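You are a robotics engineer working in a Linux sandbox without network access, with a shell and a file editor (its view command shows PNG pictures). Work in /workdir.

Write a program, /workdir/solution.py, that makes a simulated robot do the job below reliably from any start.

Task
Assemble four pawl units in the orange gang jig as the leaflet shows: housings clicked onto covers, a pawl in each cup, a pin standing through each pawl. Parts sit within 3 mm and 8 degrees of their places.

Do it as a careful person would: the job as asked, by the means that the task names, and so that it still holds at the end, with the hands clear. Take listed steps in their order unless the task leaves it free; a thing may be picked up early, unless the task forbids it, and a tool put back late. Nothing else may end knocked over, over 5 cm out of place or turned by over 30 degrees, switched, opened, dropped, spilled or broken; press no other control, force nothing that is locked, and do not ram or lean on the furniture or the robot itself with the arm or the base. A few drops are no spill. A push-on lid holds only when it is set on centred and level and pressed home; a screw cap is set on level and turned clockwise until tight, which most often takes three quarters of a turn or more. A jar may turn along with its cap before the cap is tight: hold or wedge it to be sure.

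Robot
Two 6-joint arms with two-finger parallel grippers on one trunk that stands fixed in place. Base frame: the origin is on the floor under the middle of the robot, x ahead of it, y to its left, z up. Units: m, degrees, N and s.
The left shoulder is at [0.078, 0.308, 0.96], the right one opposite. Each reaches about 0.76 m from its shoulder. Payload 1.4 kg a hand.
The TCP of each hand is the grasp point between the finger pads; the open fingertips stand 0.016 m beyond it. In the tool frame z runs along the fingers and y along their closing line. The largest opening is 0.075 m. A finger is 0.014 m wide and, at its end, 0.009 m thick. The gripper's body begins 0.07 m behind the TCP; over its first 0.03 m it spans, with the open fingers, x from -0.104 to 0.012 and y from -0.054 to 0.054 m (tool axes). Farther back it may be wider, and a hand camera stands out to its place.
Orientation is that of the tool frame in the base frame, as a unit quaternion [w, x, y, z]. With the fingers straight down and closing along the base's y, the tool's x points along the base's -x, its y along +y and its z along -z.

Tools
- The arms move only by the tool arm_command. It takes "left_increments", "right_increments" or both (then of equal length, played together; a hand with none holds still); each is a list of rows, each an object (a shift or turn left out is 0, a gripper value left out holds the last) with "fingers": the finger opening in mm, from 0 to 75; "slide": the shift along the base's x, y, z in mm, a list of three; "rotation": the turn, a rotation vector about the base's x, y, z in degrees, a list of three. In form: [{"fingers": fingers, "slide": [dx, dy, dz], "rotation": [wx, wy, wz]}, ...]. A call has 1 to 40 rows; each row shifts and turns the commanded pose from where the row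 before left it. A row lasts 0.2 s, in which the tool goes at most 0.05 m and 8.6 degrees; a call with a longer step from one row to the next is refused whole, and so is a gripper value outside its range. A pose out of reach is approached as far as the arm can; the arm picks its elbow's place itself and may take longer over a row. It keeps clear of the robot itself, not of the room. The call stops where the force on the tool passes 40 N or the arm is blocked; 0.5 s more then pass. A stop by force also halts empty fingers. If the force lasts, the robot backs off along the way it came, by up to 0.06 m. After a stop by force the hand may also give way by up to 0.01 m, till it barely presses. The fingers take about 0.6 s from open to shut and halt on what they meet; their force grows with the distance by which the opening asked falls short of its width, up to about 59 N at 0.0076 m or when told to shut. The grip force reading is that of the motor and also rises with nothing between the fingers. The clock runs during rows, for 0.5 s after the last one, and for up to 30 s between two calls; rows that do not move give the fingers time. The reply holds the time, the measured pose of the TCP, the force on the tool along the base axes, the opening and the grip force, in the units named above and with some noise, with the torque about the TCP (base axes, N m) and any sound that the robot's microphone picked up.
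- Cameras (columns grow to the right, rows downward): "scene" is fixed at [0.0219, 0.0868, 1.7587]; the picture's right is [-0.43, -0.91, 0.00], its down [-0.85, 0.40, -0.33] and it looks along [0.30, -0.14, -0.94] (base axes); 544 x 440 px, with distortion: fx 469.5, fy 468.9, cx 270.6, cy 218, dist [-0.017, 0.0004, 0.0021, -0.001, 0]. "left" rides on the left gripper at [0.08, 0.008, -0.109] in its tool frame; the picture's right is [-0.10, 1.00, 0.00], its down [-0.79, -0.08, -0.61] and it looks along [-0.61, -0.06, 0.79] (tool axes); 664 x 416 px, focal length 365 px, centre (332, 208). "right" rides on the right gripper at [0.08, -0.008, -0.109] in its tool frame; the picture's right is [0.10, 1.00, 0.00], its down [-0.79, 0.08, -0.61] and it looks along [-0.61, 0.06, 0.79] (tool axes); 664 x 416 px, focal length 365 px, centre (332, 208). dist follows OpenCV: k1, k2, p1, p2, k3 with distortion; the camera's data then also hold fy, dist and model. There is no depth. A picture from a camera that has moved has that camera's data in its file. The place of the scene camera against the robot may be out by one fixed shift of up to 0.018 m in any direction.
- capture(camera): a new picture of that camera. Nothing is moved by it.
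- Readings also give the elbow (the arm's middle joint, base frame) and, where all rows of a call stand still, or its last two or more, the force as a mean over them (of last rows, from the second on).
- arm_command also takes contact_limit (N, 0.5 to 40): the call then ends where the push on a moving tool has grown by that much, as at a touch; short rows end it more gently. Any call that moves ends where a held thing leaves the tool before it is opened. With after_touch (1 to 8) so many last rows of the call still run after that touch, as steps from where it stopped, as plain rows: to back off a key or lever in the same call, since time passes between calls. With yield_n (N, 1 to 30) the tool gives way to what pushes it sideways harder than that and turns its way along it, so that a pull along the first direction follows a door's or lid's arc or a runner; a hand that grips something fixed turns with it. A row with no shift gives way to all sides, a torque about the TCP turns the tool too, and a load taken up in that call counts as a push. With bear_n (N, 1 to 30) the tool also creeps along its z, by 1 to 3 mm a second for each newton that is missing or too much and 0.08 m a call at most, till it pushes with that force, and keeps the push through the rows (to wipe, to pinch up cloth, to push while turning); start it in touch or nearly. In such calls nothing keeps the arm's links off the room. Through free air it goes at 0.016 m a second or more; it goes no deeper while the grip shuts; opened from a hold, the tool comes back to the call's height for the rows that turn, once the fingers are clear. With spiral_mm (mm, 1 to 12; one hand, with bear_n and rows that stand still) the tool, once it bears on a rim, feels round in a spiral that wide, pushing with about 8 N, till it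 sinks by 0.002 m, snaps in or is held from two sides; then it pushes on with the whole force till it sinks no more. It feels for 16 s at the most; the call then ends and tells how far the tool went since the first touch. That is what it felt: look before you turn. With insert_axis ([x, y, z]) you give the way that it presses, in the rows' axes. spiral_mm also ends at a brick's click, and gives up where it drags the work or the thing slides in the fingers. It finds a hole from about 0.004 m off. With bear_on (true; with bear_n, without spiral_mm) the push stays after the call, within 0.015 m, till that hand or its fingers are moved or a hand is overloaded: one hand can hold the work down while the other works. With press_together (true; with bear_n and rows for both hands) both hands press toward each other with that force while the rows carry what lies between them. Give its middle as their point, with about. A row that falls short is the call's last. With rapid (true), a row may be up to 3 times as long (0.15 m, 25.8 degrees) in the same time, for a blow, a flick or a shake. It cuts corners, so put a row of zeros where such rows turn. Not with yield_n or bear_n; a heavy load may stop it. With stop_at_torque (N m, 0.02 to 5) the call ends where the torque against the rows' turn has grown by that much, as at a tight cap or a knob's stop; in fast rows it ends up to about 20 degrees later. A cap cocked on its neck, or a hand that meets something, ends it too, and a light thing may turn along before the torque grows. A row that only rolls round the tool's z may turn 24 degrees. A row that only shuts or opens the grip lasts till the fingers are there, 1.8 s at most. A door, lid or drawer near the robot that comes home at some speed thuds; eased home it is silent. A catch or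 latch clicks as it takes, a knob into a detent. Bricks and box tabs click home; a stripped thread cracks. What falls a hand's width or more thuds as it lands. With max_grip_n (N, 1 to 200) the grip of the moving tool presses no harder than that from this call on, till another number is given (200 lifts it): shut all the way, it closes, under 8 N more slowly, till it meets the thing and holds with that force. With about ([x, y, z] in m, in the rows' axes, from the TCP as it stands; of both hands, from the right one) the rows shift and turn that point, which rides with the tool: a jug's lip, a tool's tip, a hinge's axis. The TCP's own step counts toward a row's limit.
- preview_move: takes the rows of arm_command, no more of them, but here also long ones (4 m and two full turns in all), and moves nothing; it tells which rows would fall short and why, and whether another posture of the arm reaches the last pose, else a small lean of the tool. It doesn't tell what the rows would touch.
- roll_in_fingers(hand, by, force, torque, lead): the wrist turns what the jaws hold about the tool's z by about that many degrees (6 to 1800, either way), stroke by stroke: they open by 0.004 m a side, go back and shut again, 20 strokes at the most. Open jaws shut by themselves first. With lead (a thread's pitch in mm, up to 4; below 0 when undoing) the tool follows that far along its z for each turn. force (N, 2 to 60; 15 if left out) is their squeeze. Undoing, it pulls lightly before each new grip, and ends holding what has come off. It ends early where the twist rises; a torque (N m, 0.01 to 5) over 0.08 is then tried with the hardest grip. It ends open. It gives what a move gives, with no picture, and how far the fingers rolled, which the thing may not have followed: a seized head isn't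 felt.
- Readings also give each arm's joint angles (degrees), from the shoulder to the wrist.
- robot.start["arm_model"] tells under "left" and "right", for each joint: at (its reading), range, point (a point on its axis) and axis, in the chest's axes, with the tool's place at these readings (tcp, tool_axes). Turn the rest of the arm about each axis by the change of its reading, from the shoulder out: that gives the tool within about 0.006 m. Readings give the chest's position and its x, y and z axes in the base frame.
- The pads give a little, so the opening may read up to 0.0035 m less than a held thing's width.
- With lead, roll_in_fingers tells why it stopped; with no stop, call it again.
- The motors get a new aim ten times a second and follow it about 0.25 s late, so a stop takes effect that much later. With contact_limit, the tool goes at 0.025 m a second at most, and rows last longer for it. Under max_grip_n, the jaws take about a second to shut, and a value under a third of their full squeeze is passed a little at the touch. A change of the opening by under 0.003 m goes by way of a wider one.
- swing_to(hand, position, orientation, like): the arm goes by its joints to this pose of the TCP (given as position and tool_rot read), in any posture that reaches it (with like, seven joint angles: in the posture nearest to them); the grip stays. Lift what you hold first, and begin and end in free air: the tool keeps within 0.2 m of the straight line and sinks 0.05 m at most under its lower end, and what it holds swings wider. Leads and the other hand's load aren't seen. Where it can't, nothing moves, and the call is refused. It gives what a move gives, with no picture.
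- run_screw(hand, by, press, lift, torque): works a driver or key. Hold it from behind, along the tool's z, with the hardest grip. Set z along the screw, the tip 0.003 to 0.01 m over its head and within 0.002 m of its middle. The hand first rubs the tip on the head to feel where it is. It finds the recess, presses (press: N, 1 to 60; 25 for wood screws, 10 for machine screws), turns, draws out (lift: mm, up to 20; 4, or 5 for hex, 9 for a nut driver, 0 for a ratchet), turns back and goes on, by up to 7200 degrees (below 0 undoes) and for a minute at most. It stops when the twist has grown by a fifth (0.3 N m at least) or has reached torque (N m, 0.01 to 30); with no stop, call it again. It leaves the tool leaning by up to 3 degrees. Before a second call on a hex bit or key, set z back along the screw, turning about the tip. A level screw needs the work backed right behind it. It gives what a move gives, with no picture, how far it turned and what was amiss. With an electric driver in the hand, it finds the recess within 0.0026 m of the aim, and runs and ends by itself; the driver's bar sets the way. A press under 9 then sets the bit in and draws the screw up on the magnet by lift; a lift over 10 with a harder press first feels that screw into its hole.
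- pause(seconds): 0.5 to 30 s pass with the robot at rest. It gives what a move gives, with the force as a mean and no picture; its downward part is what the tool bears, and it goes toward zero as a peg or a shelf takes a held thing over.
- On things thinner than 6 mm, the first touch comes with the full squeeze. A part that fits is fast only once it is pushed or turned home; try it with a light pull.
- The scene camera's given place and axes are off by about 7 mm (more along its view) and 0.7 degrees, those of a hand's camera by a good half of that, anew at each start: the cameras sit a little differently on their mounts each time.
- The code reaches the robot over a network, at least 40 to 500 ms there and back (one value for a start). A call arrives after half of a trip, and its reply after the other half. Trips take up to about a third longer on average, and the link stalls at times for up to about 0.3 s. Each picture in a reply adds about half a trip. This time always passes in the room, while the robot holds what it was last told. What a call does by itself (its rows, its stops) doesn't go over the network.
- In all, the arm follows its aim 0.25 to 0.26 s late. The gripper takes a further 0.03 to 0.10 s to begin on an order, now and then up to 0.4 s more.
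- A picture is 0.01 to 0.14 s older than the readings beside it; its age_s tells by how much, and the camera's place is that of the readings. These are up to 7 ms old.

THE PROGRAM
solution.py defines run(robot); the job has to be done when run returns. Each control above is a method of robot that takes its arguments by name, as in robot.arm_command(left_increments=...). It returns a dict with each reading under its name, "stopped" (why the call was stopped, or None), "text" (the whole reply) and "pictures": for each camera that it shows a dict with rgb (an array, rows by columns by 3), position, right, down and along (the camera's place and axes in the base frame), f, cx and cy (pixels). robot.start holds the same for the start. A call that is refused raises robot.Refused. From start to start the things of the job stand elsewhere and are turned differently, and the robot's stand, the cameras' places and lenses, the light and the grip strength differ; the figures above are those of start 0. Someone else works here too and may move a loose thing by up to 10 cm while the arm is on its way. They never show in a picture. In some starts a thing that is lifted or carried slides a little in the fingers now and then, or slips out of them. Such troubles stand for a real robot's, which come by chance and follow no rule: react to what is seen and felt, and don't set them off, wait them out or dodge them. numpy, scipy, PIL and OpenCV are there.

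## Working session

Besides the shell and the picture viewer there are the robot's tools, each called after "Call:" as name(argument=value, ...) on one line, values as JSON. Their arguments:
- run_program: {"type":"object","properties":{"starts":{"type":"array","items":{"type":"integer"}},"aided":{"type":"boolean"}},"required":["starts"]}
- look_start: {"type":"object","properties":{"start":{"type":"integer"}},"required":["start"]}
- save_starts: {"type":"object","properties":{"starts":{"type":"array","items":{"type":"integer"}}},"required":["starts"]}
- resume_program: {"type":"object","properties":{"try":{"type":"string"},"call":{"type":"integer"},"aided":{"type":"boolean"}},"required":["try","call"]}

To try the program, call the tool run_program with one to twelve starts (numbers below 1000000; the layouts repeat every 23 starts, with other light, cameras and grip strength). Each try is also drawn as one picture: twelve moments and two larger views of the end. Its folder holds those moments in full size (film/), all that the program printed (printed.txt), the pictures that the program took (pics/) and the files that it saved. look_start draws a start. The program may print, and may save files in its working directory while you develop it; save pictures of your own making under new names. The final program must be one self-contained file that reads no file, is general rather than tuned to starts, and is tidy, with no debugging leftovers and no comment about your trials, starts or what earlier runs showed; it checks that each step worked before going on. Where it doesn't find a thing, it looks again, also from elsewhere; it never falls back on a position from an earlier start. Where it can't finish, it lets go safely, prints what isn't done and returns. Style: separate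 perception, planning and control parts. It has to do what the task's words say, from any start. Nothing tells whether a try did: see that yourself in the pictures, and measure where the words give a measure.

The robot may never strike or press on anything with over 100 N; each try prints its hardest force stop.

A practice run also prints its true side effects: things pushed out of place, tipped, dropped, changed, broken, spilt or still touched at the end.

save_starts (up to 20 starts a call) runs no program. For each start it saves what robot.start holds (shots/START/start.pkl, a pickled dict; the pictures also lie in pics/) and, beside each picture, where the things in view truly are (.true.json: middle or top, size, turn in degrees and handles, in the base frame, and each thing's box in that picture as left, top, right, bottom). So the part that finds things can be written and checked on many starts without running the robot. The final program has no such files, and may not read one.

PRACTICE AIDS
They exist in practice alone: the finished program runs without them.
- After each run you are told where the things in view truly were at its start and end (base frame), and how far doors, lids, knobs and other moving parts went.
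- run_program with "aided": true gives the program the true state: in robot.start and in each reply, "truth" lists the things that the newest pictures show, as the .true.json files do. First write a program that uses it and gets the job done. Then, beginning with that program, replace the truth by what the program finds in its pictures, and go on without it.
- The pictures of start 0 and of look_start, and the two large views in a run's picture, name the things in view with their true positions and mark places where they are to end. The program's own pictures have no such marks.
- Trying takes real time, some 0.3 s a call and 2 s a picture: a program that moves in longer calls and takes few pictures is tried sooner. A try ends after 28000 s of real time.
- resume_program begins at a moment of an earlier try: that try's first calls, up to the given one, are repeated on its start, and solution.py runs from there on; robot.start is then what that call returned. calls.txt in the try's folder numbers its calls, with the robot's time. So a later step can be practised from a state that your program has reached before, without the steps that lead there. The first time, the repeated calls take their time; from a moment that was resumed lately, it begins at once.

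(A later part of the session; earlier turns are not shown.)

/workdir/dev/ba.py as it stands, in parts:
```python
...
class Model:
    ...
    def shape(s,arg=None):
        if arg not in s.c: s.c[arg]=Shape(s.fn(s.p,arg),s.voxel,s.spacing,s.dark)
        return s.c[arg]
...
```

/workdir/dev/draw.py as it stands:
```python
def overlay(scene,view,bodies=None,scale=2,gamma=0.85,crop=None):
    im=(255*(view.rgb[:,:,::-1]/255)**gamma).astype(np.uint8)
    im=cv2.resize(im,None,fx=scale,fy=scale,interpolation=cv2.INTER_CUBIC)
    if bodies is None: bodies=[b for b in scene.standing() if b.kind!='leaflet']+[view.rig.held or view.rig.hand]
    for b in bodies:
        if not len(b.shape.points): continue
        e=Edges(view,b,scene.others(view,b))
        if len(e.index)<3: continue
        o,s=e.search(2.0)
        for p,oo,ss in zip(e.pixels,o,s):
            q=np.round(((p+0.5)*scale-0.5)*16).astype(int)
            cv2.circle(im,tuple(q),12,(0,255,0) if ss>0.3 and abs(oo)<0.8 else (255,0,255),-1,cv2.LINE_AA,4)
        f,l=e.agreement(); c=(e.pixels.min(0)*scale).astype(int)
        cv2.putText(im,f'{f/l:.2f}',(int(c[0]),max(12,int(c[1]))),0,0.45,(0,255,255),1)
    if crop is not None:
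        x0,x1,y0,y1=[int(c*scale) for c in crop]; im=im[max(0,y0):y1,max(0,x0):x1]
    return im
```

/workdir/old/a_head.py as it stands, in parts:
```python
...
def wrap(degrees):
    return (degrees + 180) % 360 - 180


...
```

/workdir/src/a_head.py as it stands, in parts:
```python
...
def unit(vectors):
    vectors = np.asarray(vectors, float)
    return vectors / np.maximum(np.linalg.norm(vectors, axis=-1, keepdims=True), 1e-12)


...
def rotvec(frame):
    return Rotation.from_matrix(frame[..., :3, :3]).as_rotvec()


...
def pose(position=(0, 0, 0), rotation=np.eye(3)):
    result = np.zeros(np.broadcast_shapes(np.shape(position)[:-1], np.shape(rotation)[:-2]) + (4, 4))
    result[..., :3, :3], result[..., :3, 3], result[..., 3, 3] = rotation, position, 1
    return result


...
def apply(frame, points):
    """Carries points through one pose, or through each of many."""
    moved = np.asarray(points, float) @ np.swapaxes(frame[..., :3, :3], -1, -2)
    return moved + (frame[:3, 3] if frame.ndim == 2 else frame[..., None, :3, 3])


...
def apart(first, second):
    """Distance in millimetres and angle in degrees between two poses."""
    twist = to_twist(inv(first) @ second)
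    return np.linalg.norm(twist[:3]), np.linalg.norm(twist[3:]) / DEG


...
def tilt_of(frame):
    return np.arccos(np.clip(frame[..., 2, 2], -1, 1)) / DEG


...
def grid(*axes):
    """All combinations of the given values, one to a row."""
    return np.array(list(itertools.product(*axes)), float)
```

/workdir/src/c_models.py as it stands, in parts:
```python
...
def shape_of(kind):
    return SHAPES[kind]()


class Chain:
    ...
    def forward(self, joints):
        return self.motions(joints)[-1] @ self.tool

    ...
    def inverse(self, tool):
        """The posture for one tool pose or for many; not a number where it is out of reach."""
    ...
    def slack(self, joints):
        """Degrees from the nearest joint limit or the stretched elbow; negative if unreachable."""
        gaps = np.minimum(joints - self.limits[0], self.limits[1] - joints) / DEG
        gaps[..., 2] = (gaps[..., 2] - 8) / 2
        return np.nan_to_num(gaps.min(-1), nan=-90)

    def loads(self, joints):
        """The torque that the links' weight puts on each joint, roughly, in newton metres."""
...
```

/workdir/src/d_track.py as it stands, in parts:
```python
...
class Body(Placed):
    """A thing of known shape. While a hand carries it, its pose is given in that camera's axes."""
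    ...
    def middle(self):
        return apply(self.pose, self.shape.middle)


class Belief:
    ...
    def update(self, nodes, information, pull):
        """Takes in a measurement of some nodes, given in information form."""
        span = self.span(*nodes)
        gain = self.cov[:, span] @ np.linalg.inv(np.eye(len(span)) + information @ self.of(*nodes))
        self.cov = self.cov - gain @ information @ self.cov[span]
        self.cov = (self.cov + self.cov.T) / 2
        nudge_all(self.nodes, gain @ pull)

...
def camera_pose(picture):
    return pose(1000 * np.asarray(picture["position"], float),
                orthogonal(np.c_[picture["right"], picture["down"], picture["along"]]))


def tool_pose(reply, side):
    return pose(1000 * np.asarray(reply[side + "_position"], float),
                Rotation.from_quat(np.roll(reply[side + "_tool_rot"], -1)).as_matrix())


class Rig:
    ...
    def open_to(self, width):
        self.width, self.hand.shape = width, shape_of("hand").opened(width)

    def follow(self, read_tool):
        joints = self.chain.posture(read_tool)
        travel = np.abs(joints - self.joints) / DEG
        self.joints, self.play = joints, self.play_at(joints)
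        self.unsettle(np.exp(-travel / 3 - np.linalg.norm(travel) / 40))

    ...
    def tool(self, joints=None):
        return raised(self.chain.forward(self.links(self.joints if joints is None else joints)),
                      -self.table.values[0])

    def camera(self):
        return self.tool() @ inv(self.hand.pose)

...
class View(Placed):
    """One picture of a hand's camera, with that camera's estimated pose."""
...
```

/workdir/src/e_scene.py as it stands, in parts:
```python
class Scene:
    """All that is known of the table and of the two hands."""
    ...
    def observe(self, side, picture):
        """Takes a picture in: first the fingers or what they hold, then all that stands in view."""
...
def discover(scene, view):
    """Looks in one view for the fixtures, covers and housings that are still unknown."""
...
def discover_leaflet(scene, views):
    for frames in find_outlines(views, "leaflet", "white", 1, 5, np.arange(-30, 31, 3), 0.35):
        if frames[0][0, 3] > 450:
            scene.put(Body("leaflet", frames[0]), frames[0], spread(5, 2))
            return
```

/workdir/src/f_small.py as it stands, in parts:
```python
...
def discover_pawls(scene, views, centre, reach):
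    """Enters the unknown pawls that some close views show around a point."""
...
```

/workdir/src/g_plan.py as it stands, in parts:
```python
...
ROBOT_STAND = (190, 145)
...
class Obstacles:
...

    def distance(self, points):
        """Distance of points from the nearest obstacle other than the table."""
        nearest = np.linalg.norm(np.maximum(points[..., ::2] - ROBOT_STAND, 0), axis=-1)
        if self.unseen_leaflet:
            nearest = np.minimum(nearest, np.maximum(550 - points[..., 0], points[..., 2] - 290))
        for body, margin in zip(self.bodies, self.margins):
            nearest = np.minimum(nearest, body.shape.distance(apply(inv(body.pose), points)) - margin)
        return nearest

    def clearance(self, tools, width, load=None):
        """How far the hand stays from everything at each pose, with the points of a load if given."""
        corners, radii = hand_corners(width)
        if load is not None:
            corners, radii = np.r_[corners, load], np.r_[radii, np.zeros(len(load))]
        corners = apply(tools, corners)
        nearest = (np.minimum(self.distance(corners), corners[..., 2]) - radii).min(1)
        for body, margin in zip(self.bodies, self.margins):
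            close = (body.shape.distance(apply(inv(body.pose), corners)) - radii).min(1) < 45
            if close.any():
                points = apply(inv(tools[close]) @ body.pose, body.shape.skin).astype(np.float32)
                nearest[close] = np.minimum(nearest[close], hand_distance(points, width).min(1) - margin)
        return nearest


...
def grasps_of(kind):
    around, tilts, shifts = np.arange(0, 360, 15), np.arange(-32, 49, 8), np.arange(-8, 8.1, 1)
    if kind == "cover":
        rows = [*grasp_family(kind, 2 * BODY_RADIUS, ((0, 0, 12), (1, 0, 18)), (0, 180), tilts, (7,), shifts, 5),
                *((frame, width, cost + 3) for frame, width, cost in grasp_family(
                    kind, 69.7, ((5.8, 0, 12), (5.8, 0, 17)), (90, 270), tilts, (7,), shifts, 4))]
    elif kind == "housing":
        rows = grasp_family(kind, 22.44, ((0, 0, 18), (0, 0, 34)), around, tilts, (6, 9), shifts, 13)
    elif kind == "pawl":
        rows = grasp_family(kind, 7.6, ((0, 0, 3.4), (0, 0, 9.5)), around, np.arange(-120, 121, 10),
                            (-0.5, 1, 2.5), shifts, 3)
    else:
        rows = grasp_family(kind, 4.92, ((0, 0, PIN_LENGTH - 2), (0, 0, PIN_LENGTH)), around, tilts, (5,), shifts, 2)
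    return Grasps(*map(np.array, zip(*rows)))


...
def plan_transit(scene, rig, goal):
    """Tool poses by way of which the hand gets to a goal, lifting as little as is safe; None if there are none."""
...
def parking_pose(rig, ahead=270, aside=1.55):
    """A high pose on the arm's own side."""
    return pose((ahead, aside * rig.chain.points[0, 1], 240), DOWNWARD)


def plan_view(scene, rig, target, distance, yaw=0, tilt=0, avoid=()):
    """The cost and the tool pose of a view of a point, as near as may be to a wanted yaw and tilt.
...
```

```bash
cd /workdir && python3 - <<'E'
s=open('/workdir/src/g_plan.py').read()
def rep(a,b):
    global s
    assert a in s,a
    s=s.replace(a,b)
rep("(0, 180), tilts, (7,), shifts, 5)","(0, 180), tilts, (5, 7), shifts, 5.5)")
rep('''    def distance(self, points):
        """Distance of points from the nearest obstacle other than the table."""
        nearest = np.linalg.norm(np.maximum(points[..., ::2] - ROBOT_STAND, 0), axis=-1)
        if self.unseen_leaflet:
            nearest = np.minimum(nearest, np.maximum(550 - points[..., 0], points[..., 2] - 290))
        for''','''    def distance(self, points):
        """Distance of points from the nearest body or the stand."""
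        nearest = np.linalg.norm(np.maximum(points[..., ::2] - ROBOT_STAND, 0), axis=-1)
        for''')
rep('''        nearest = (np.minimum(self.distance(corners), corners[..., 2]) - radii).min(1)
''','''        distances = np.minimum(self.distance(corners), corners[..., 2])
        if self.unseen_leaflet:
            distances = np.minimum(distances, np.maximum(550 - corners[..., 0], corners[..., 2] - 290))
        nearest = (distances - radii).min(1)
''')
open('/workdir/src/g_plan.py','w').write(s)
E
cat > src/h_arm.py <<'E'


# ============================================================================
# Control
# ============================================================================

class Trouble(Exception):
    """A step did not work out; the job goes on from what is seen next."""


class Lag:
    """How far each joint rests behind its command: a bias, a share of its load, and its friction."""

    def __init__(self):
        self.terms = np.tile([0, 0, 0.25 * DEG], (6, 1))
        self.cov = np.tile(np.diag([0.4, 0.1, 0.15]) ** 2 * DEG ** 2, (6, 1, 1))

    def predict(self, causes):
        return (self.terms * causes).sum(1)

    def doubt(self, degrees):
        self.cov[:, 0, 0] += (degrees * DEG) ** 2

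    def learn(self, causes, lags):
        leverage = np.einsum("jab,jb->ja", self.cov, causes)
        gains = leverage / ((leverage * causes).sum(1, keepdims=True) + (0.1 * DEG) ** 2) * np.abs(causes[:, 2:])
        self.terms += gains * np.clip(lags - self.predict(causes), -DEG, DEG)[:, None]
        self.cov -= gains[:, :, None] * leverage[:, None]
        self.cov[:, 2, 2] += (0.02 * DEG) ** 2


class Arm:
    """Moves one hand to true poses, making up for the soft joints."""

    def __init__(self, robot, scene, side):
        self.robot, self.scene, self.side, self.rig = robot, scene, side, scene.rigs[side]
        self.aim, self.lag, self.parked = tool_pose(robot.start, side), Lag(), False

    def command(self, rows, **options):
        reply = self.robot.arm_command(**{self.side + "_increments": rows}, **options)
        self.rig.follow(tool_pose(reply, self.side))
        self.rig.open_to(1000 * reply[self.side + "_width"])
        if reply["stopped"] or "bear_n" in options:
            self.aim = tool_pose(reply, self.side)
            self.lag.doubt(0.5)
        return reply

    def look(self):
        return self.scene.observe(self.side, self.robot.capture(camera=self.side)["pictures"][self.side])

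    def fingers(self, width, **options):
        return self.command([{"fingers": float(width)}], **options)

    def path(self, end, straight, pace):
        """Postures from here to `end` that start and stop gently, at most `pace` millimetres apart."""
        chain, start = self.rig.chain, self.rig.joints
        first, last = chain.forward(start), chain.forward(end)
        for count in itertools.count(3):
            shares = np.sin(np.linspace(0, np.pi / 2, count + 1))[:, None] ** 2
            postures = start + shares * (end - start)
            if straight:
                turns = Rotation.from_rotvec(shares * rotvec(inv(first) @ last)).as_matrix()
                line = chain.inverse(pose(first[:3, 3] + shares * (last - first)[:3, 3], first[:3, :3] @ turns))
                postures += np.nan_to_num(line - line[0] - shares * (line[-1] - line[0]))
            tools = chain.forward(postures)
            steps = inv(tools[:-1]) @ tools[1:]
            if np.linalg.norm(steps[:, :3, 3], axis=1).max() < pace \\
                    and np.linalg.norm(rotvec(steps), axis=1).max() < min(7.2, pace / 3) * DEG:
                return postures[1:]

    def move(self, tool, straight=True, pace=15, fingers=None, touching=False):
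        """Goes to a pose. A move that may end `touching` something tells nothing of the joints' lag."""
        chain, start, end = self.rig.chain, self.rig.joints, self.rig.posture(tool)
        if not chain.slack(end) > 0.5:
            raise Trouble("a pose is out of reach")
        directions = np.sign(end - start) * (np.abs(end - start) > 0.04 * DEG)
        rows, self.parked = [], False
        for posture in self.path(end, straight, pace):
            causes = np.c_[np.ones(6), chain.loads(posture), directions]
            commanded = posture + self.lag.predict(causes)
            rows += self.rows_to(chain.forward(commanded))
        if fingers is not None:
            rows[0]["fingers"] = float(fingers)
        for first in range(0, len(rows), 39):
            reply = self.command(rows[first:first + 39] + [{}])
            if reply["stopped"]:
                raise Trouble("the arm was stopped: %s" % reply["stopped"])
        self.lag.doubt(0.02 + 0.004 * np.linalg.norm(end - start) / DEG)
        if not touching:
            self.lag.learn(causes, commanded - self.rig.joints)
        return reply

    def rows_to(self, aim):
        slide, rotation = (aim - self.aim)[:3, 3], rotvec(aim @ inv(self.aim)) / DEG
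        count = int(max(np.linalg.norm(slide) / 49, np.linalg.norm(rotation) / 8.5)) + 1
        self.aim = aim
        return [{"slide": list(slide / count), "rotation": list(rotation / count)} for _ in range(count)]

    def travel(self, tool, fingers=None):
        """Goes to a pose over and around whatever is in the way."""
        tools = plan_transit(self.scene, self.rig, tool)
        if tools is None:
            raise Trouble("no clear way was found")
        for waypoint in tools:
            far = np.linalg.norm((waypoint - self.rig.tool())[:2, 3]) > 10 or apart(waypoint, self.rig.tool())[1] > 5
            self.move(waypoint, not far, 42 if far else 25, fingers if waypoint is tool else None)

    def park(self):
        if not self.parked:
            self.travel(parking_pose(self.rig))
            self.parked = True
E
sed -i 's/ \\\\$/ \\/' src/h_arm.py
cat > src/i_job.py <<'E'


class Lookout:
    """Takes the cameras to where they are needed, and finds things."""

    def __init__(self, robot):
        self.scene = Scene(robot.start)
        self.arms = {side: Arm(robot, self.scene, side) for side in SIDES}
        self.outline = None

    def use(self, side):
        """An arm, once the other one is out of its way."""
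        for other in self.arms.values():
            if other.side != side:
                other.park()
        return self.arms[side]

    def view(self, target, distance, side=None, **wishes):
        """A picture of a point, by whichever arm can take it best; None if neither can."""
        plans = {name: plan_view(self.scene, self.scene.rigs[name], target, distance, **wishes)
                 for name in ([side] if side else SIDES)}
        side = min(plans, key=lambda name: plans[name][0] + 2 * self.arms[name].parked
                   - np.sign(self.scene.rigs[name].chain.points[0, 1]) * target[1] / 100)
        if plans[side][1] is None:
            return None
        arm = self.use(side)
        arm.travel(plans[side][1], fingers=75)
        return arm.look()

    def close_views(self, target, distance, count, side=None):
        """Pictures of a point from several directions."""
        views = []
        for yaw, tilt in ((0, -10), (50, 10), (-50, 10), (0, 25), (100, 0), (-100, 0))[:count]:
            seen_along = [unit(target - view.pose[:3, 3]) for view in views]
            views += filter(None, [self.view(target, distance, side, yaw=yaw, tilt=tilt, avoid=seen_along)])
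        return views

    def missing(self):
        """The kinds of large things that are not all known."""
        wanted = {"jig": 1, "strip": 1, "rack": 1, "cover": len(STATIONS), "housing": len(STATIONS)}
        return [kind for kind, count in wanted.items() if len(self.scene.all(kind)) < count]

    def sweep(self, places, distance, yaw=0, thorough=False):
        """Looks at places (x, y to the arm's own side) with each arm, till nothing is missing."""
        for side, sign in zip(SIDES, (1, -1)):
            for x, y in places:
                if thorough or self.missing():
                    view = self.view(np.array([x, sign * y, 0]), distance, side, yaw=sign * yaw)
                    if view:
                        discover(self.scene, view)

    def survey(self):
        scene = self.scene
        for arm in self.arms.values():
            discover(scene, arm.look())
        self.sweep(((340, 380), (340, 60), (480, 120), (500, 380), (660, 330), (660, 60)), 340, thorough=True)
        discover_leaflet(scene, scene.views)
        for yaw in (-40, 40):
            self.sweep(grid((300, 450, 600, 740), (0, 220, 440)), 280, yaw)
        self.outline = cv2.convexHull(np.vstack([apply(body.pose, body.shape.corners)[:, :2]
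                                                 for body in scene.bodies]).astype(np.float32))

    def find_pawls(self):
        strip, views = self.scene.one("strip"), []
        for y in (-40, 40):
            views += self.close_views(apply(strip.pose, (-5, y, 10)), 185, 3)
        discover_pawls(self.scene, views, strip.middle, 130)
E
cat > dev/wrap.py <<'E'

# ---- development wrapper ----
import pickle,time,os,traceback
np.set_printoptions(precision=2,suppress=True,linewidth=200)
_log=open('log.txt','w')
_N={'calls':0,'pics':0,'t':0.0,'truth':None,'robot':None}
def log(*a): print(f"[{_N['calls']} {_N['t']:.0f}s]",*a,file=_log,flush=True)
class Spy:
    def __init__(s,r): _N['robot']=r; s.start=r.start; s.Refused=r.Refused
    def __getstate__(s): return {}
    def __setstate__(s,d):
        r=_N['robot']
        if r: s.start=r.start; s.Refused=r.Refused
    def __getattr__(s,k):
        if k.startswith('__'): raise AttributeError(k)
        f=getattr(_N['robot'],k)
        def g(**kw):
            r=f(**kw); _N['calls']+=1; _N['t']=r.get('time',_N['t']); _N['last']=r
            if r.get('truth'): _N['truth']=r['truth']
            if k!='capture':
                t=r['text']
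                if r['stopped'] or any(w in t.lower() for w in('click','thud','short','sound','heard','crack')) or 'bear_n' in kw: log('TEXT',r['stopped'],'|',' / '.join(l for l in t.split('\n') if not l.startswith(('left_','right_','chest','time'))))
            return r
        return g
_obs=Scene.observe
def _observe(s,side,pic):
    t=time.process_time(); rig=s.rigs[side]; pre=rig.camera(); v=_obs(s,side,pic); _N['pics']+=1; n=_N['calls']
    log('look',side,f'{time.process_time()-t:.1f}s','shift',np.round(apart(pre,v.pose),2),' '.join(f'{b.kind[:3]}{x[0]:.2f}/{x[1]:.0f}' for b,x in v.scores.items() if x[1]))
    if SAVE:
        os.makedirs('ov',exist_ok=True); cv2.imwrite(f'ov/{n:04d}.jpg',overlay(s,v)[:660],[1,88])
    return v
Scene.observe=_observe
_mv=Arm.move
def _move(s,tool,*a,**k):
    p0=s.rig.tool()[:3,3]; r=_mv(s,tool,*a,**k); T=s.rig.tool()
    log('move',s.side[0],tool[:3,3].round(1),'by',round(float(np.linalg.norm(p0-tool[:3,3])),1),'err',(T-tool)[:3,3],'rot',rotvec(T@inv(tool))/DEG,'F',r[s.side+'_wrist_force'],'w',round(s.rig.width,1))
    return r
Arm.move=_move
View.__getstate__=lambda s:{**vars(s),'images':{},'rgb':s.rgb.astype(np.uint8)}
View.__setstate__=lambda s,d:vars(s).update({**d,'rgb':d['rgb'].astype(np.float32)})
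Body.__getstate__=lambda s:{k:v for k,v in vars(s).items() if k!='shape'}
def _bs(s,d): vars(s).update(d); s.shape=shape_of(d['kind'])
Body.__setstate__=_bs
class _P(pickle.Pickler):
    def persistent_id(s,o):
        if isinstance(o,type) and globals().get(o.__name__) is o and o.__module__==Scene.__module__: return o.__name__
    def reducer_override(s,o):
        if type(o).__module__==Scene.__module__ and not isinstance(o,(type,tuple,BaseException)) and not callable(o):
            import copyreg
            return object.__new__,(type(o),),(o.__getstate__())
        return NotImplemented
class _U(pickle.Unpickler):
    def persistent_load(s,n): return globals()[n]
def dump(o,name):
    import copyreg
    with open(name,'wb') as f: _P(f).dump(o)
def load(name):
    o=_U(open(name,'rb')).load(); sc=getattr(o,'scene',None)
    if sc:
        for r in sc.rigs.values(): r.open_to(r.width)
    return o
def show(sc):
    for b in sc.bodies: log(' ',b.kind,b.middle.round(1),'z0',round(b.pose[2,3],2),'yaw',round(np.degrees(np.arctan2(b.pose[1,0],b.pose[0,0])),1),'tilt',round(float(tilt_of(b.pose)),1),b.carrier or '')
E
python3 - <<'E'
s=open('/workdir/dev/wrap.py').read()
s=s.replace('''            import copyreg
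            return object.__new__,(type(o),),(o.__getstate__())''','''            return copyreg._reconstructor,(type(o),object,None),o.__getstate__()''').replace("    import copyreg\n","").replace("import pickle,time,os,traceback","import pickle,time,os,traceback,copyreg")
open('/workdir/dev/wrap.py','w').write(s)
E
cat > dev/x1.py <<'E'
SAVE=True
def run(robot):
    L=Lookout(Spy(robot))
    try:
        L.survey(); show(L.scene); print('missing',L.missing(),'leaflet',bool(L.scene.one('leaflet')),_N['t'])
        L.find_pawls(); show(L.scene); print('pawls',len(L.scene.all('pawl')),_N['t'])
        for s,a in L.arms.items(): log(s,'lag',(a.lag.terms/DEG).T.round(2).tolist(),'err',(a.rig.errors.values/[[DEG],[DEG],[1],[DEG]]).round(2).tolist(),a.rig.table.values,a.rig.bloom.values)
    except Exception: traceback.print_exc()
    dump(L,'state.pkl')
E
cat > mk.sh <<'E'
#!/bin/bash
# mk.sh [experiment]: build solution.py; with an experiment file, add the development wrapper
cd /workdir; cat src/*.py > solution.py
if [ -n "$1" ]; then cat dev/draw.py dev/wrap.py "$@" >> solution.py; fi
python3 -m py_compile solution.py && wc -l solution.py
E
chmod +x mk.sh; ./mk.sh dev/x1.py
cat > dev/fake.py <<'E'
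# dry run with a robot that only echoes poses and black pictures
import sys,os,pickle; os.makedirs('/workdir/tmp/dry',exist_ok=True); os.chdir('/workdir/tmp/dry'); sys.path.insert(0,'/workdir')
import solution as S, numpy as np
class R:
    Refused=RuntimeError
    def __init__(s):
        s.start=pickle.load(open('/workdir/shots/3/start.pkl','rb')); s.T={k:S.tool_pose(s.start,k) for k in S.SIDES}; s.M={k:S.inv(s.T[k])@S.camera_pose(s.start['pictures'][k]) for k in S.SIDES}; s.t=0
    def arm_command(s,**k):
        r=dict(s.start); r['stopped']=None; r['text']=''
        for side in S.SIDES:
            for row in k.get(side+'_increments',[]):
                assert np.linalg.norm(row.get('slide',0))<=50 and np.linalg.norm(row.get('rotation',0))<=8.6
                s.T[side]=S.pose(s.T[side][:3,3]+row.get('slide',0),S.rot(np.radians(row.get('rotation',[0,0,0])))@s.T[side][:3,:3]); s.t+=0.2
            r[side+'_position']=s.T[side][:3,3]/1000; r[side+'_tool_rot']=np.roll(S.Rotation.from_matrix(s.T[side][:3,:3]).as_quat(),1)
        s.t+=0.8; r['time']=s.t; return r
    def capture(s,camera):
        p=dict(s.start['pictures'][camera]); C=s.T[camera]@s.M[camera]
        if s.t: p['rgb']=p['rgb']*0
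        p['position']=C[:3,3]/1000; p['right'],p['down'],p['along']=C[:3,:3].T; return {'pictures':{camera:p}}
S.Lookout.missing=lambda s:[]
S.run(R()); L=S.load('state.pkl'); print(len(L.scene.bodies))
E
time python3 dev/fake.py; cut -c1-170 tmp/dry/log.txt | head -50
```

```text
1791 solution.py
missing [] leaflet False 39.40000000000001
pawls 0 65.60000000000025
8
[1 0s] look left 0.1s shift [8.48 0.61] han0.90/658
[2 0s] look right 0.6s shift [3.02 1.21] han0.90/677 jig0.78/1848 rac0.75/543 cov0.83/273 hou0.55/207
[3 4s] move r [ 270.  -465.2  240. ] by 385.4 err [-1.21 -1.66  0.08] rot [-0.35 -0.07  0.  ] F [-0.9, -0.8, -0.1] w 74.9
[4 7s] move l [298.1 380.3 209.7] by 186.8 err [-0.66  1.89 -0.02] rot [ 0.31 -0.17 -0.  ] F [0.5, 0.1, -0.8] w 75.0
[5 7s] look left 0.3s shift [0. 0.] han0.00/667 jig0.00/1464 str0.00/402 hou0.00/600 hou0.00/429
[6 10s] move l [298.1  60.3 209.7] by 321.9 err [-2.59 -3.25 -0.69] rot [-0.    0.68  0.  ] F [0.5, 0.1, -0.8] w 75.0
[7 10s] look left 0.5s shift [0. 0.] han0.00/667 jig0.00/2121 rac0.00/300 str0.00/324 cov0.00/219 hou0.00/426 cov0.00/363 cov0.00/165
[8 12s] move l [402.4 120.3 199.2] by 124.5 err [ 2.38  2.02 -0.03] rot [ 0.17 -0.38  0.05] F [0.5, 0.1, -0.8] w 75.0
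[9 12s] look left 0.4s shift [0. 0.] han0.00/667 jig0.00/1135 rac0.00/708 str0.00/453 cov0.00/405
[10 15s] move l [422.4 380.3 199.2] by 258.6 err [-1.07 -0.23  0.5 ] rot [-0.07 -0.05 -0.01] F [0.5, 0.1, -0.8] w 75.0
[11 15s] look left 0.3s shift [0. 0.] han0.00/667 jig0.00/406 str0.00/588 hou0.00/423
[12 17s] move l [469.2 334.2 271. ] by 97.3 err [ 0.2  -0.59 -0.33] rot [0.04 0.12 0.02] F [0.5, 0.1, -0.8] w 75.0
[13 17s] look left 0.1s shift [0. 0.] han0.00/667
[14 20s] move l [476.8 113.5 271. ] by 220.3 err [-0.05 -0.12 -0.04] rot [0.02 0.01 0.01] F [0.5, 0.1, -0.8] w 75.0
[15 20s] look left 0.2s shift [0. 0.] han0.00/667 rac0.00/651
[16 24s] move l [270.  464.8 240. ] by 408.9 err [-0.4  -0.09 -0.06] rot [-0.06 -0.01  0.  ] F [0.5, 0.1, -0.8] w 75.0
[17 26s] move r [ 299.  -386.5  204.3] by 93.0 err [ 1.08  3.59 -0.09] rot [ 0.44 -0.14  0.  ] F [-0.9, -0.8, -0.1] w 74.9
[18 26s] look right 0.2s shift [0. 0.] han0.00/678 rac0.00/450 cov0.00/216 cov0.00/363 cov0.00/363
[19 30s] move r [299.  -66.5 204.3] by 316.4 err [ 0.1   0.03 -0.82] rot [-0.4   0.33  0.  ] F [-0.9, -0.8, -0.1] w 74.9
[20 30s] look right 0.5s shift [0. 0.] han0.00/678 jig0.00/1932 rac0.00/531 str0.00/204 cov0.00/321 cov0.00/417 cov0.00/381
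[21 32s] move r [ 404.1 -126.5  194.1] by 121.4 err [ 1.55 -0.38  0.02] rot [ 0.09 -0.26 -0.  ] F [-0.9, -0.8, -0.1] w 74.9
[22 32s] look right 0.4s shift [0. 0.] han0.00/678 jig0.00/607 rac0.00/891 cov0.00/426
[23 35s] move r [ 424.1 -386.5  194.1] by 260.3 err [-0.99  0.43  0.53] rot [ 0.11 -0.06  0.02] F [-0.9, -0.8, -0.1] w 74.9
[24 35s] look right 0.2s shift [0. 0.] han0.00/678 rac0.00/468
[25 37s] move r [ 472.5 -341.3  266.7] by 98.2 err [ 0.17  0.31 -0.34] rot [-0.04  0.12 -0.02] F [-0.9, -0.8, -0.1] w 74.9
[26 37s] look right 0.1s shift [0. 0.] han0.00/678 rac0.00/117
[27 39s] move r [ 481.8 -119.5  266.7] by 221.7 err [-0.03  0.08 -0.02] rot [-0.02  0.01 -0.01] F [-0.9, -0.8, -0.1] w 74.9
[28 39s] look right 0.2s shift [0. 0.] han0.00/678 jig0.00/24 rac0.00/33 str0.00/54
[28 39s]   jig [345.  119.6  23.9] z0 0.48 yaw -0.2 tilt 0.2 
[28 39s]   rack [497.1 -99.8   8.5] z0 -0.08 yaw -0.1 tilt 0.1 
[28 39s]   strip [498.6 338.5  10. ] z0 0.04 yaw -0.1 tilt 0.0 
[28 39s]   cover [436.  -41.9  14.9] z0 -0.07 yaw -158.9 tilt 0.0 
[28 39s]   housing [369.4 321.3  17. ] z0 -0.21 yaw 122.5 tilt 0.1 
[28 39s]   housing [415.6 480.2  17.1] z0 -0.03 yaw -97.8 tilt 0.0 
[28 39s]   cover [ 326.  -146.7   14.9] z0 -0.05 yaw 83.1 tilt 0.0 
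[28 39s]   cover [ 355.3 -251.4   14.9] z0 -0.02 yaw -13.4 tilt 0.0 
[29 44s] move r [ 270.  -465.2  240. ] by 406.3 err [-0.35  0.15 -0.09] rot [ 0.06 -0.   -0.  ] F [-0.9, -0.8, -0.1] w 74.9
[30 47s] move l [442.9 295.9 125.8] by 267.5 err [ 0.13 -0.25 -0.39] rot [0.03 0.01 0.01] F [0.5, 0.1, -0.8] w 75.0
[31 47s] look left 0.4s shift [0. 0.] han0.00/667 jig0.00/476 str0.00/780
[32 50s] move l [469.9 279.5 110. ] by 35.0 err [ 0.14 -0.05  0.46] rot [-0.01 -0.07  0.  ] F [0.5, 0.1, -0.8] w 75.0
[33 51s] move l [469.9 279.5  71.2] by 39.2 err [-0.14 -0.03 -0.35] rot [ 0.01  0.05 -0.01] F [0.5, 0.1, -0.8] w 75.0
[34 51s] look left 0.3s shift [0. 0.] han0.00/667 str0.00/796 hou0.00/117
[35 55s] move l [465.2 309.4  71.2] by 30.3 err [ 0.07 -0.01  0.18] rot [-0.01 -0.04 -0.05] F [0.5, 0.1, -0.8] w 75.0
[36 55s] look left 0.4s shift [0. 0.] han0.00/667 jig0.00/572 rac0.00/222 str0.00/868 cov0.00/48
[37 58s] move l [443.1 375.9 125.8] by 88.8 err [0.23 0.14 0.37] rot [ 0.03 -0.02  0.05] F [0.5, 0.1, -0.8] w 75.0
[38 58s] look left 0.4s shift [0. 0.] han0.00/667 str0.00/765 hou0.00/258
[39 60s] move l [470.1 359.5 110. ] by 35.4 err [-0.15 -0.2  -0.22] rot [-0.    0.02 -0.02] F [0.5, 0.1, -0.8] w 75.0
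[40 62s] move l [470.1 359.5  71.3] by 38.5 err [-0.14  0.12 -0.27] rot [-0.    0.04  0.01] F [0.5, 0.1, -0.8] w 75.0
[41 62s] look left 0.4s shift [0. 0.] han0.00/667 str0.00/1012 hou0.00/471
[42 66s] move l [465.4 389.4  71.3] by 30.2 err [0.16 0.03 0.14] rot [-0.01 -0.03 -0.04] F [0.5, 0.1, -0.8] w 75.0
real	1m4.450s
user	1m2.978s
sys	0m1.769s
```

Call:
run_program(starts=[23,24,25,26,27,28,29,30,31,32,33,34])

```text
start 23: the program ran to its end; ended at 133 s after 42 calls; force stops 0; side effects: none; picture: runs/008_start23/film.png
truly, at the start (base frame, m): small cover middle [0.42, -0.37, 0.75], turned -161.0 degrees; hub pawl middle [0.533, 0.246, 0.753], turned -87.0 degrees; pivot pin middle [0.545, -0.184, 0.76], turned -90.0 degrees; small cover middle [0.339, -0.24, 0.75], turned 128.0 degrees; hub pawl middle [0.546, 0.21, 0.761], turned -50.0 degrees; pivot pin middle [0.545, -0.228, 0.76], turned -90.0 degrees; small cover middle [0.448, -0.225, 0.75], turned 179.0 degrees; hub pawl middle [0.545, 0.145, 0.753], turned 13.0 degrees; pivot pin middle [0.545, -0.272, 0.76], turned -90.0 degrees; small cover middle [0.539, -0.098, 0.75], turned 11.0 degrees; hub pawl middle [0.527, 0.117, 0.755], turned -167.0 degrees; pivot pin middle [0.545, -0.316, 0.76], turned -90.0 degrees; small housing middle [0.314, 0.172, 0.757], turned 9.0 degrees; small housing middle [0.309, 0.324, 0.757], turned 79.0 degrees; small housing middle [0.448, 0.142, 0.757], turned 19.0 degrees; small housing middle [0.412, 0.278, 0.757], turned -90.0 degrees
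truly, at the end (base frame, m): small cover middle [0.42, -0.37, 0.75], turned -161.0 degrees; hub pawl middle [0.533, 0.246, 0.753], turned -87.0 degrees; small cover middle [0.339, -0.24, 0.75], turned 128.0 degrees; hub pawl middle [0.546, 0.21, 0.761], turned -50.0 degrees; small cover middle [0.448, -0.225, 0.75], turned 179.0 degrees; hub pawl middle [0.545, 0.145, 0.753], turned 13.0 degrees; small cover middle [0.539, -0.098, 0.75], turned 11.0 degrees; pivot pin middle [0.545, -0.316, 0.76], turned -90.0 degrees; small housing middle [0.314, 0.172, 0.757], turned 9.0 degrees; small housing middle [0.309, 0.324, 0.757], turned 79.0 degrees; small housing middle [0.448, 0.142, 0.757], turned 19.0 degrees; small housing middle [0.412, 0.278, 0.757], turned -90.0 degrees; leaflet middle [0.738, -0.064, 0.873], turned -99.0 degrees
missing [] leaflet True 90.5
pawls 4 131.8

start 24: the program ran to its end; ended at 155 s after 44 calls; force stops 0; side effects: none; picture: runs/008_start24/film.png
truly, at the start (base frame, m): small cover middle [0.503, -0.093, 0.75], turned 12.0 degrees; hub pawl middle [0.606, 0.349, 0.755], turned -94.0 degrees; pivot pin middle [0.595, -0.084, 0.76], turned -90.0 degrees; small cover middle [0.372, -0.157, 0.75], turned 15.0 degrees; hub pawl middle [0.596, 0.31, 0.761], turned -50.0 degrees; pivot pin middle [0.595, -0.128, 0.76], turned -90.0 degrees; small cover middle [0.495, -0.205, 0.75], turned -21.0 degrees; hub pawl middle [0.597, 0.268, 0.761], turned -10.0 degrees; pivot pin middle [0.595, -0.172, 0.76], turned -90.0 degrees; small cover middle [0.662, -0.306, 0.75], turned 23.0 degrees; hub pawl middle [0.612, 0.216, 0.752], turned 57.0 degrees; small housing middle [0.391, 0.248, 0.757], turned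 -99.0 degrees; small housing middle [0.377, 0.35, 0.757], turned 6.0 degrees; small housing middle [0.516, 0.301, 0.757], turned -3.0 degrees; small housing middle [0.466, 0.455, 0.757], turned 18.0 degrees
truly, at the end (base frame, m): small cover middle [0.503, -0.093, 0.75], turned 12.0 degrees; hub pawl middle [0.606, 0.349, 0.755], turned -94.0 degrees; small cover middle [0.372, -0.157, 0.75], turned 15.0 degrees; hub pawl middle [0.596, 0.31, 0.761], turned -50.0 degrees; small cover middle [0.495, -0.205, 0.75], turned -21.0 degrees; hub pawl middle [0.597, 0.268, 0.761], turned -10.0 degrees; small cover middle [0.662, -0.306, 0.75], turned 23.0 degrees; hub pawl middle [0.612, 0.216, 0.752], turned 57.0 degrees; small housing middle [0.391, 0.248, 0.757], turned -99.0 degrees; small housing middle [0.377, 0.35, 0.757], turned 6.0 degrees; small housing middle [0.516, 0.301, 0.757], turned -3.0 degrees; small housing middle [0.466, 0.455, 0.757], turned 18.0 degrees; leaflet middle [0.739, 0.03, 0.873], turned -90.0 degrees
missing [] leaflet True 99.5
pawls 3 154.3

start 25: the simulator could not run this start; take another

start 26: the program ran to its end; ended at 22 s after 3 calls; force stops 0; side effects: none; picture: runs/008_start26/film.png
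truly, at the start (base frame, m): small cover middle [0.323, -0.147, 0.75], turned 83.0 degrees; hub pawl middle [0.495, 0.404, 0.761], turned -90.0 degrees; pivot pin middle [0.495, -0.034, 0.76], turned -90.0 degrees; small cover middle [0.352, -0.253, 0.75], turned -13.0 degrees; hub pawl middle [0.496, 0.36, 0.761], turned -50.0 degrees; pivot pin middle [0.495, -0.078, 0.76], turned -90.0 degrees; small cover middle [0.433, -0.042, 0.75], turned -159.0 degrees; hub pawl middle [0.497, 0.318, 0.761], turned -10.0 degrees; pivot pin middle [0.495, -0.122, 0.76], turned -90.0 degrees; small cover middle [0.489, -0.29, 0.75], turned -116.0 degrees; hub pawl middle [0.484, 0.273, 0.757], turned 19.0 degrees; pivot pin middle [0.495, -0.166, 0.76], turned -90.0 degrees; small housing middle [0.365, 0.323, 0.757], turned 123.0 degrees; small housing middle [0.243, 0.305, 0.757], turned -70.0 degrees; small housing middle [0.411, 0.484, 0.757], turned -98.0 degrees; small housing middle [0.579, 0.476, 0.757], turned 75.0 degrees
truly, at the end (base frame, m): small cover middle [0.323, -0.147, 0.75], turned 83.0 degrees; hub pawl middle [0.495, 0.404, 0.761], turned -90.0 degrees; small cover middle [0.352, -0.253, 0.75], turned -13.0 degrees; hub pawl middle [0.496, 0.36, 0.761], turned -50.0 degrees; pivot pin middle [0.495, -0.078, 0.76], turned -90.0 degrees; small cover middle [0.433, -0.042, 0.75], turned -159.0 degrees; hub pawl middle [0.497, 0.318, 0.761], turned -10.0 degrees; pivot pin middle [0.495, -0.122, 0.76], turned -90.0 degrees; small cover middle [0.489, -0.29, 0.75], turned -116.0 degrees; hub pawl middle [0.484, 0.273, 0.757], turned 19.0 degrees; pivot pin middle [0.495, -0.166, 0.76], turned -90.0 degrees; small housing middle [0.365, 0.323, 0.757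], turned 123.0 degrees; small housing middle [0.243, 0.305, 0.757], turned -70.0 degrees; small housing middle [0.411, 0.484, 0.757], turned -98.0 degrees; small housing middle [0.579, 0.476, 0.757], turned 75.0 degrees; leaflet middle [0.686, 0.104, 0.873], turned -87.0 degrees
Traceback (most recent call last):
  File "solution.py", line 1787, in run
    L.survey(); show(L.scene); print('missing',L.missing(),'leaflet',bool(L.scene.one('leaflet')),_N['t'])
    ~~~~~~~~^^
  File "solution.py", line 1693, in survey
    self.sweep(((340, 380), (340, 60), (480, 120), (500, 380), (660, 330), (660, 60)), 340, thorough=True)
    ~~~~~~~~~~^^^^^^^^^^^^^^^^^^^^^^^^^^^^^^^^^^^^^^^^^^^^^^^^^^^^^^^^^^^^^^^^^^^^^^^^^^^^^^^^^^^^^^^^^^^^
  File "solution.py", line 1685, in sweep
    view = self.view(np.array([x, sign * y, 0]), distance, side, yaw=sign * yaw)
  File "solution.py", line 1663, in view
    arm = self.use(side)
  File "solution.py", line 1652, in use
    other.park()
    ~~~~~~~~~~^^
  File "solution.py", line 1636, in park
    self.travel(parking_pose(self.rig))
    ~~~~~~~~~~~^^^^^^^^^^^^^^^^^^^^^^^^
  File "solution.py", line 1632, in travel
    self.move(waypoint, not far, 42 if far else 25, fingers if waypoint is tool else None)
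    ~~~~~~~~~^^^^^^^^^^^^^^^^^^^^^^^^^^^^^^^^^^^^^^^^^^^^^^^^^^^^^^^^^^^^^^^^^^^^^^^^^^^^^
  File "solution.py", line 1756, in _move
    p0=s.rig.tool()[:3,3]; r=_mv(s,tool,*a,**k); T=s.rig.tool()
                             ~~~^^^^^^^^^^^^^^^
  File "solution.py", line 1613, in move
    raise Trouble("the arm was stopped: %s" % reply["stopped"])
<run_path>.Trouble: the arm was stopped: stopped in row 16 (right hand): the arm was blocked (forearm on something outside); the commanded pose is now the measured one

start 27: the program ran to its end; ended at 22 s after 3 calls; force stops 0; side effects: none; picture: runs/008_start27/film.png
truly, at the start (base frame, m): small cover middle [0.707, -0.208, 0.75], turned -173.0 degrees; hub pawl middle [0.559, 0.405, 0.753], turned -91.0 degrees; pivot pin middle [0.545, -0.034, 0.76], turned -90.0 degrees; small cover middle [0.359, -0.05, 0.75], turned 113.0 degrees; hub pawl middle [0.533, 0.374, 0.756], turned 146.0 degrees; pivot pin middle [0.545, -0.078, 0.76], turned -90.0 degrees; small cover middle [0.471, -0.053, 0.75], turned -153.0 degrees; hub pawl middle [0.547, 0.318, 0.761], turned -10.0 degrees; pivot pin middle [0.545, -0.122, 0.76], turned -90.0 degrees; small cover middle [0.542, -0.262, 0.75], turned -178.0 degrees; hub pawl middle [0.548, 0.262, 0.753], turned 29.0 degrees; pivot pin middle [0.545, -0.166, 0.76], turned -90.0 degrees; small housing middle [0.284, 0.273, 0.757], turned -164.0 degrees; small housing middle [0.311, 0.444, 0.757], turned -33.0 degrees; small housing middle [0.429, 0.281, 0.757], turned -5.0 degrees; small housing middle [0.455, 0.431, 0.757], turned -48.0 degrees
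truly, at the end (base frame, m): small cover middle [0.707, -0.208, 0.75], turned -173.0 degrees; hub pawl middle [0.559, 0.405, 0.753], turned -91.0 degrees; small cover middle [0.359, -0.05, 0.75], turned 113.0 degrees; hub pawl middle [0.533, 0.374, 0.756], turned 146.0 degrees; small cover middle [0.471, -0.053, 0.75], turned -153.0 degrees; hub pawl middle [0.547, 0.318, 0.761], turned -10.0 degrees; small cover middle [0.542, -0.262, 0.75], turned -178.0 degrees; hub pawl middle [0.548, 0.262, 0.753], turned 29.0 degrees; small housing middle [0.284, 0.273, 0.757], turned -164.0 degrees; small housing middle [0.311, 0.444, 0.757], turned -33.0 degrees; small housing middle [0.429, 0.281, 0.757], turned -5.0 degrees; small housing middle [0.455, 0.431, 0.757], turned -48.0 degrees
Traceback (most recent call last):
  File "solution.py", line 1787, in run
    L.survey(); show(L.scene); print('missing',L.missing(),'leaflet',bool(L.scene.one('leaflet')),_N['t'])
    ~~~~~~~~^^
  File "solution.py", line 1693, in survey
    self.sweep(((340, 380), (340, 60), (480, 120), (500, 380), (660, 330), (660, 60)), 340, thorough=True)
    ~~~~~~~~~~^^^^^^^^^^^^^^^^^^^^^^^^^^^^^^^^^^^^^^^^^^^^^^^^^^^^^^^^^^^^^^^^^^^^^^^^^^^^^^^^^^^^^^^^^^^^
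  File "solution.py", line 1685, in sweep
    view = self.view(np.array([x, sign * y, 0]), distance, side, yaw=sign * yaw)
  File "solution.py", line 1663, in view
    arm = self.use(side)
  File "solution.py", line 1652, in use
    other.park()
    ~~~~~~~~~~^^
  File "solution.py", line 1636, in park
    self.travel(parking_pose(self.rig))
    ~~~~~~~~~~~^^^^^^^^^^^^^^^^^^^^^^^^
  File "solution.py", line 1632, in travel
    self.move(waypoint, not far, 42 if far else 25, fingers if waypoint is tool else None)
    ~~~~~~~~~^^^^^^^^^^^^^^^^^^^^^^^^^^^^^^^^^^^^^^^^^^^^^^^^^^^^^^^^^^^^^^^^^^^^^^^^^^^^^
  File "solution.py", line 1756, in _move
    p0=s.rig.tool()[:3,3]; r=_mv(s,tool,*a,**k); T=s.rig.tool()
                             ~~~^^^^^^^^^^^^^^^
  File "solution.py", line 1613, in move
    raise Trouble("the arm was stopped: %s" % reply["stopped"])
<run_path>.Trouble: the arm was stopped: stopped in row 16 (right hand): the arm was blocked (forearm on something outside); the commanded pose is now the measured one

start 28: the simulator could not run this start; take another

start 29: the simulator could not run this start; take another

start 30: the simulator could not run this start; take another

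start 31: the program ran to its end; ended at 134 s after 44 calls; force stops 0; side effects: none; picture: runs/008_start31/film.png
truly, at the start (base frame, m): small cover middle [0.331, -0.263, 0.75], turned 93.0 degrees; hub pawl middle [0.545, 0.254, 0.761], turned -90.0 degrees; small cover middle [0.314, -0.42, 0.75], turned 73.0 degrees; hub pawl middle [0.546, 0.21, 0.761], turned -50.0 degrees; pivot pin middle [0.545, -0.228, 0.76], turned -90.0 degrees; small cover middle [0.453, -0.183, 0.75], turned -126.0 degrees; hub pawl middle [0.533, 0.172, 0.753], turned -12.0 degrees; small cover middle [0.424, -0.384, 0.75], turned -47.0 degrees; hub pawl middle [0.547, 0.125, 0.761], turned 30.0 degrees; small housing middle [0.336, 0.137, 0.757], turned 120.0 degrees; small housing middle [0.413, 0.32, 0.757], turned -173.0 degrees; small housing middle [0.465, 0.134, 0.757], turned -177.0 degrees; small housing middle [0.708, 0.285, 0.757], turned 158.0 degrees
truly, at the end (base frame, m): small cover middle [0.331, -0.263, 0.75], turned 93.0 degrees; hub pawl middle [0.545, 0.254, 0.761], turned -90.0 degrees; small cover middle [0.314, -0.42, 0.75], turned 73.0 degrees; hub pawl middle [0.546, 0.21, 0.761], turned -50.0 degrees; small cover middle [0.453, -0.183, 0.75], turned -126.0 degrees; hub pawl middle [0.533, 0.172, 0.753], turned -12.0 degrees; small cover middle [0.424, -0.384, 0.75], turned -47.0 degrees; hub pawl middle [0.547, 0.125, 0.761], turned 30.0 degrees; pivot pin middle [0.545, -0.316, 0.76], turned -90.0 degrees; small housing middle [0.336, 0.137, 0.757], turned 120.0 degrees; small housing middle [0.413, 0.32, 0.757], turned -173.0 degrees; small housing middle [0.465, 0.134, 0.757], turned -177.0 degrees; small housing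 middle [0.708, 0.285, 0.757], turned 158.0 degrees; leaflet middle [0.728, -0.078, 0.873], turned -83.0 degrees
missing [] leaflet True 92.5
pawls 4 133.5

start 32: the program ran to its end; ended at 175 s after 44 calls; force stops 0; side effects: none; picture: runs/008_start32/film.png
truly, at the start (base frame, m): small cover middle [0.468, -0.343, 0.75], turned -160.0 degrees; hub pawl middle [0.557, 0.297, 0.753], turned -92.0 degrees; pivot pin middle [0.545, -0.134, 0.76], turned -90.0 degrees; small cover middle [0.346, -0.225, 0.75], turned 29.0 degrees; hub pawl middle [0.546, 0.26, 0.761], turned -50.0 degrees; pivot pin middle [0.545, -0.178, 0.76], turned -90.0 degrees; small cover middle [0.552, 0.074, 0.75], turned 180.0 degrees; hub pawl middle [0.547, 0.218, 0.761], turned -10.0 degrees; small cover middle [0.707, -0.282, 0.75], turned -87.0 degrees; hub pawl middle [0.547, 0.163, 0.753], turned 24.0 degrees; small housing middle [0.41, 0.358, 0.757], turned 75.0 degrees; small housing middle [0.561, 0.42, 0.757], turned 7.0 degrees; small housing middle [0.442, 0.21, 0.757], turned 2.0 degrees; small housing middle [0.33, 0.209, 0.757], turned -172.0 degrees
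truly, at the end (base frame, m): small cover middle [0.468, -0.343, 0.75], turned -160.0 degrees; hub pawl middle [0.557, 0.297, 0.753], turned -92.0 degrees; small cover middle [0.346, -0.225, 0.75], turned 29.0 degrees; hub pawl middle [0.546, 0.26, 0.761], turned -50.0 degrees; small cover middle [0.552, 0.074, 0.75], turned 180.0 degrees; hub pawl middle [0.547, 0.218, 0.761], turned -10.0 degrees; small cover middle [0.707, -0.282, 0.75], turned -87.0 degrees; hub pawl middle [0.547, 0.163, 0.753], turned 24.0 degrees; small housing middle [0.41, 0.358, 0.757], turned 75.0 degrees; small housing middle [0.561, 0.42, 0.757], turned 7.0 degrees; small housing middle [0.442, 0.21, 0.757], turned 2.0 degrees; small housing middle [0.33, 0.209, 0.757], turned -172.0 degrees; leaflet middle [0.735, 0.067, 0.873], turned -90.0 degrees
missing [] leaflet True 119.5
pawls 4 174.0

start 33: the simulator could not run this start; take another

start 34: the simulator could not run this start; take another
```

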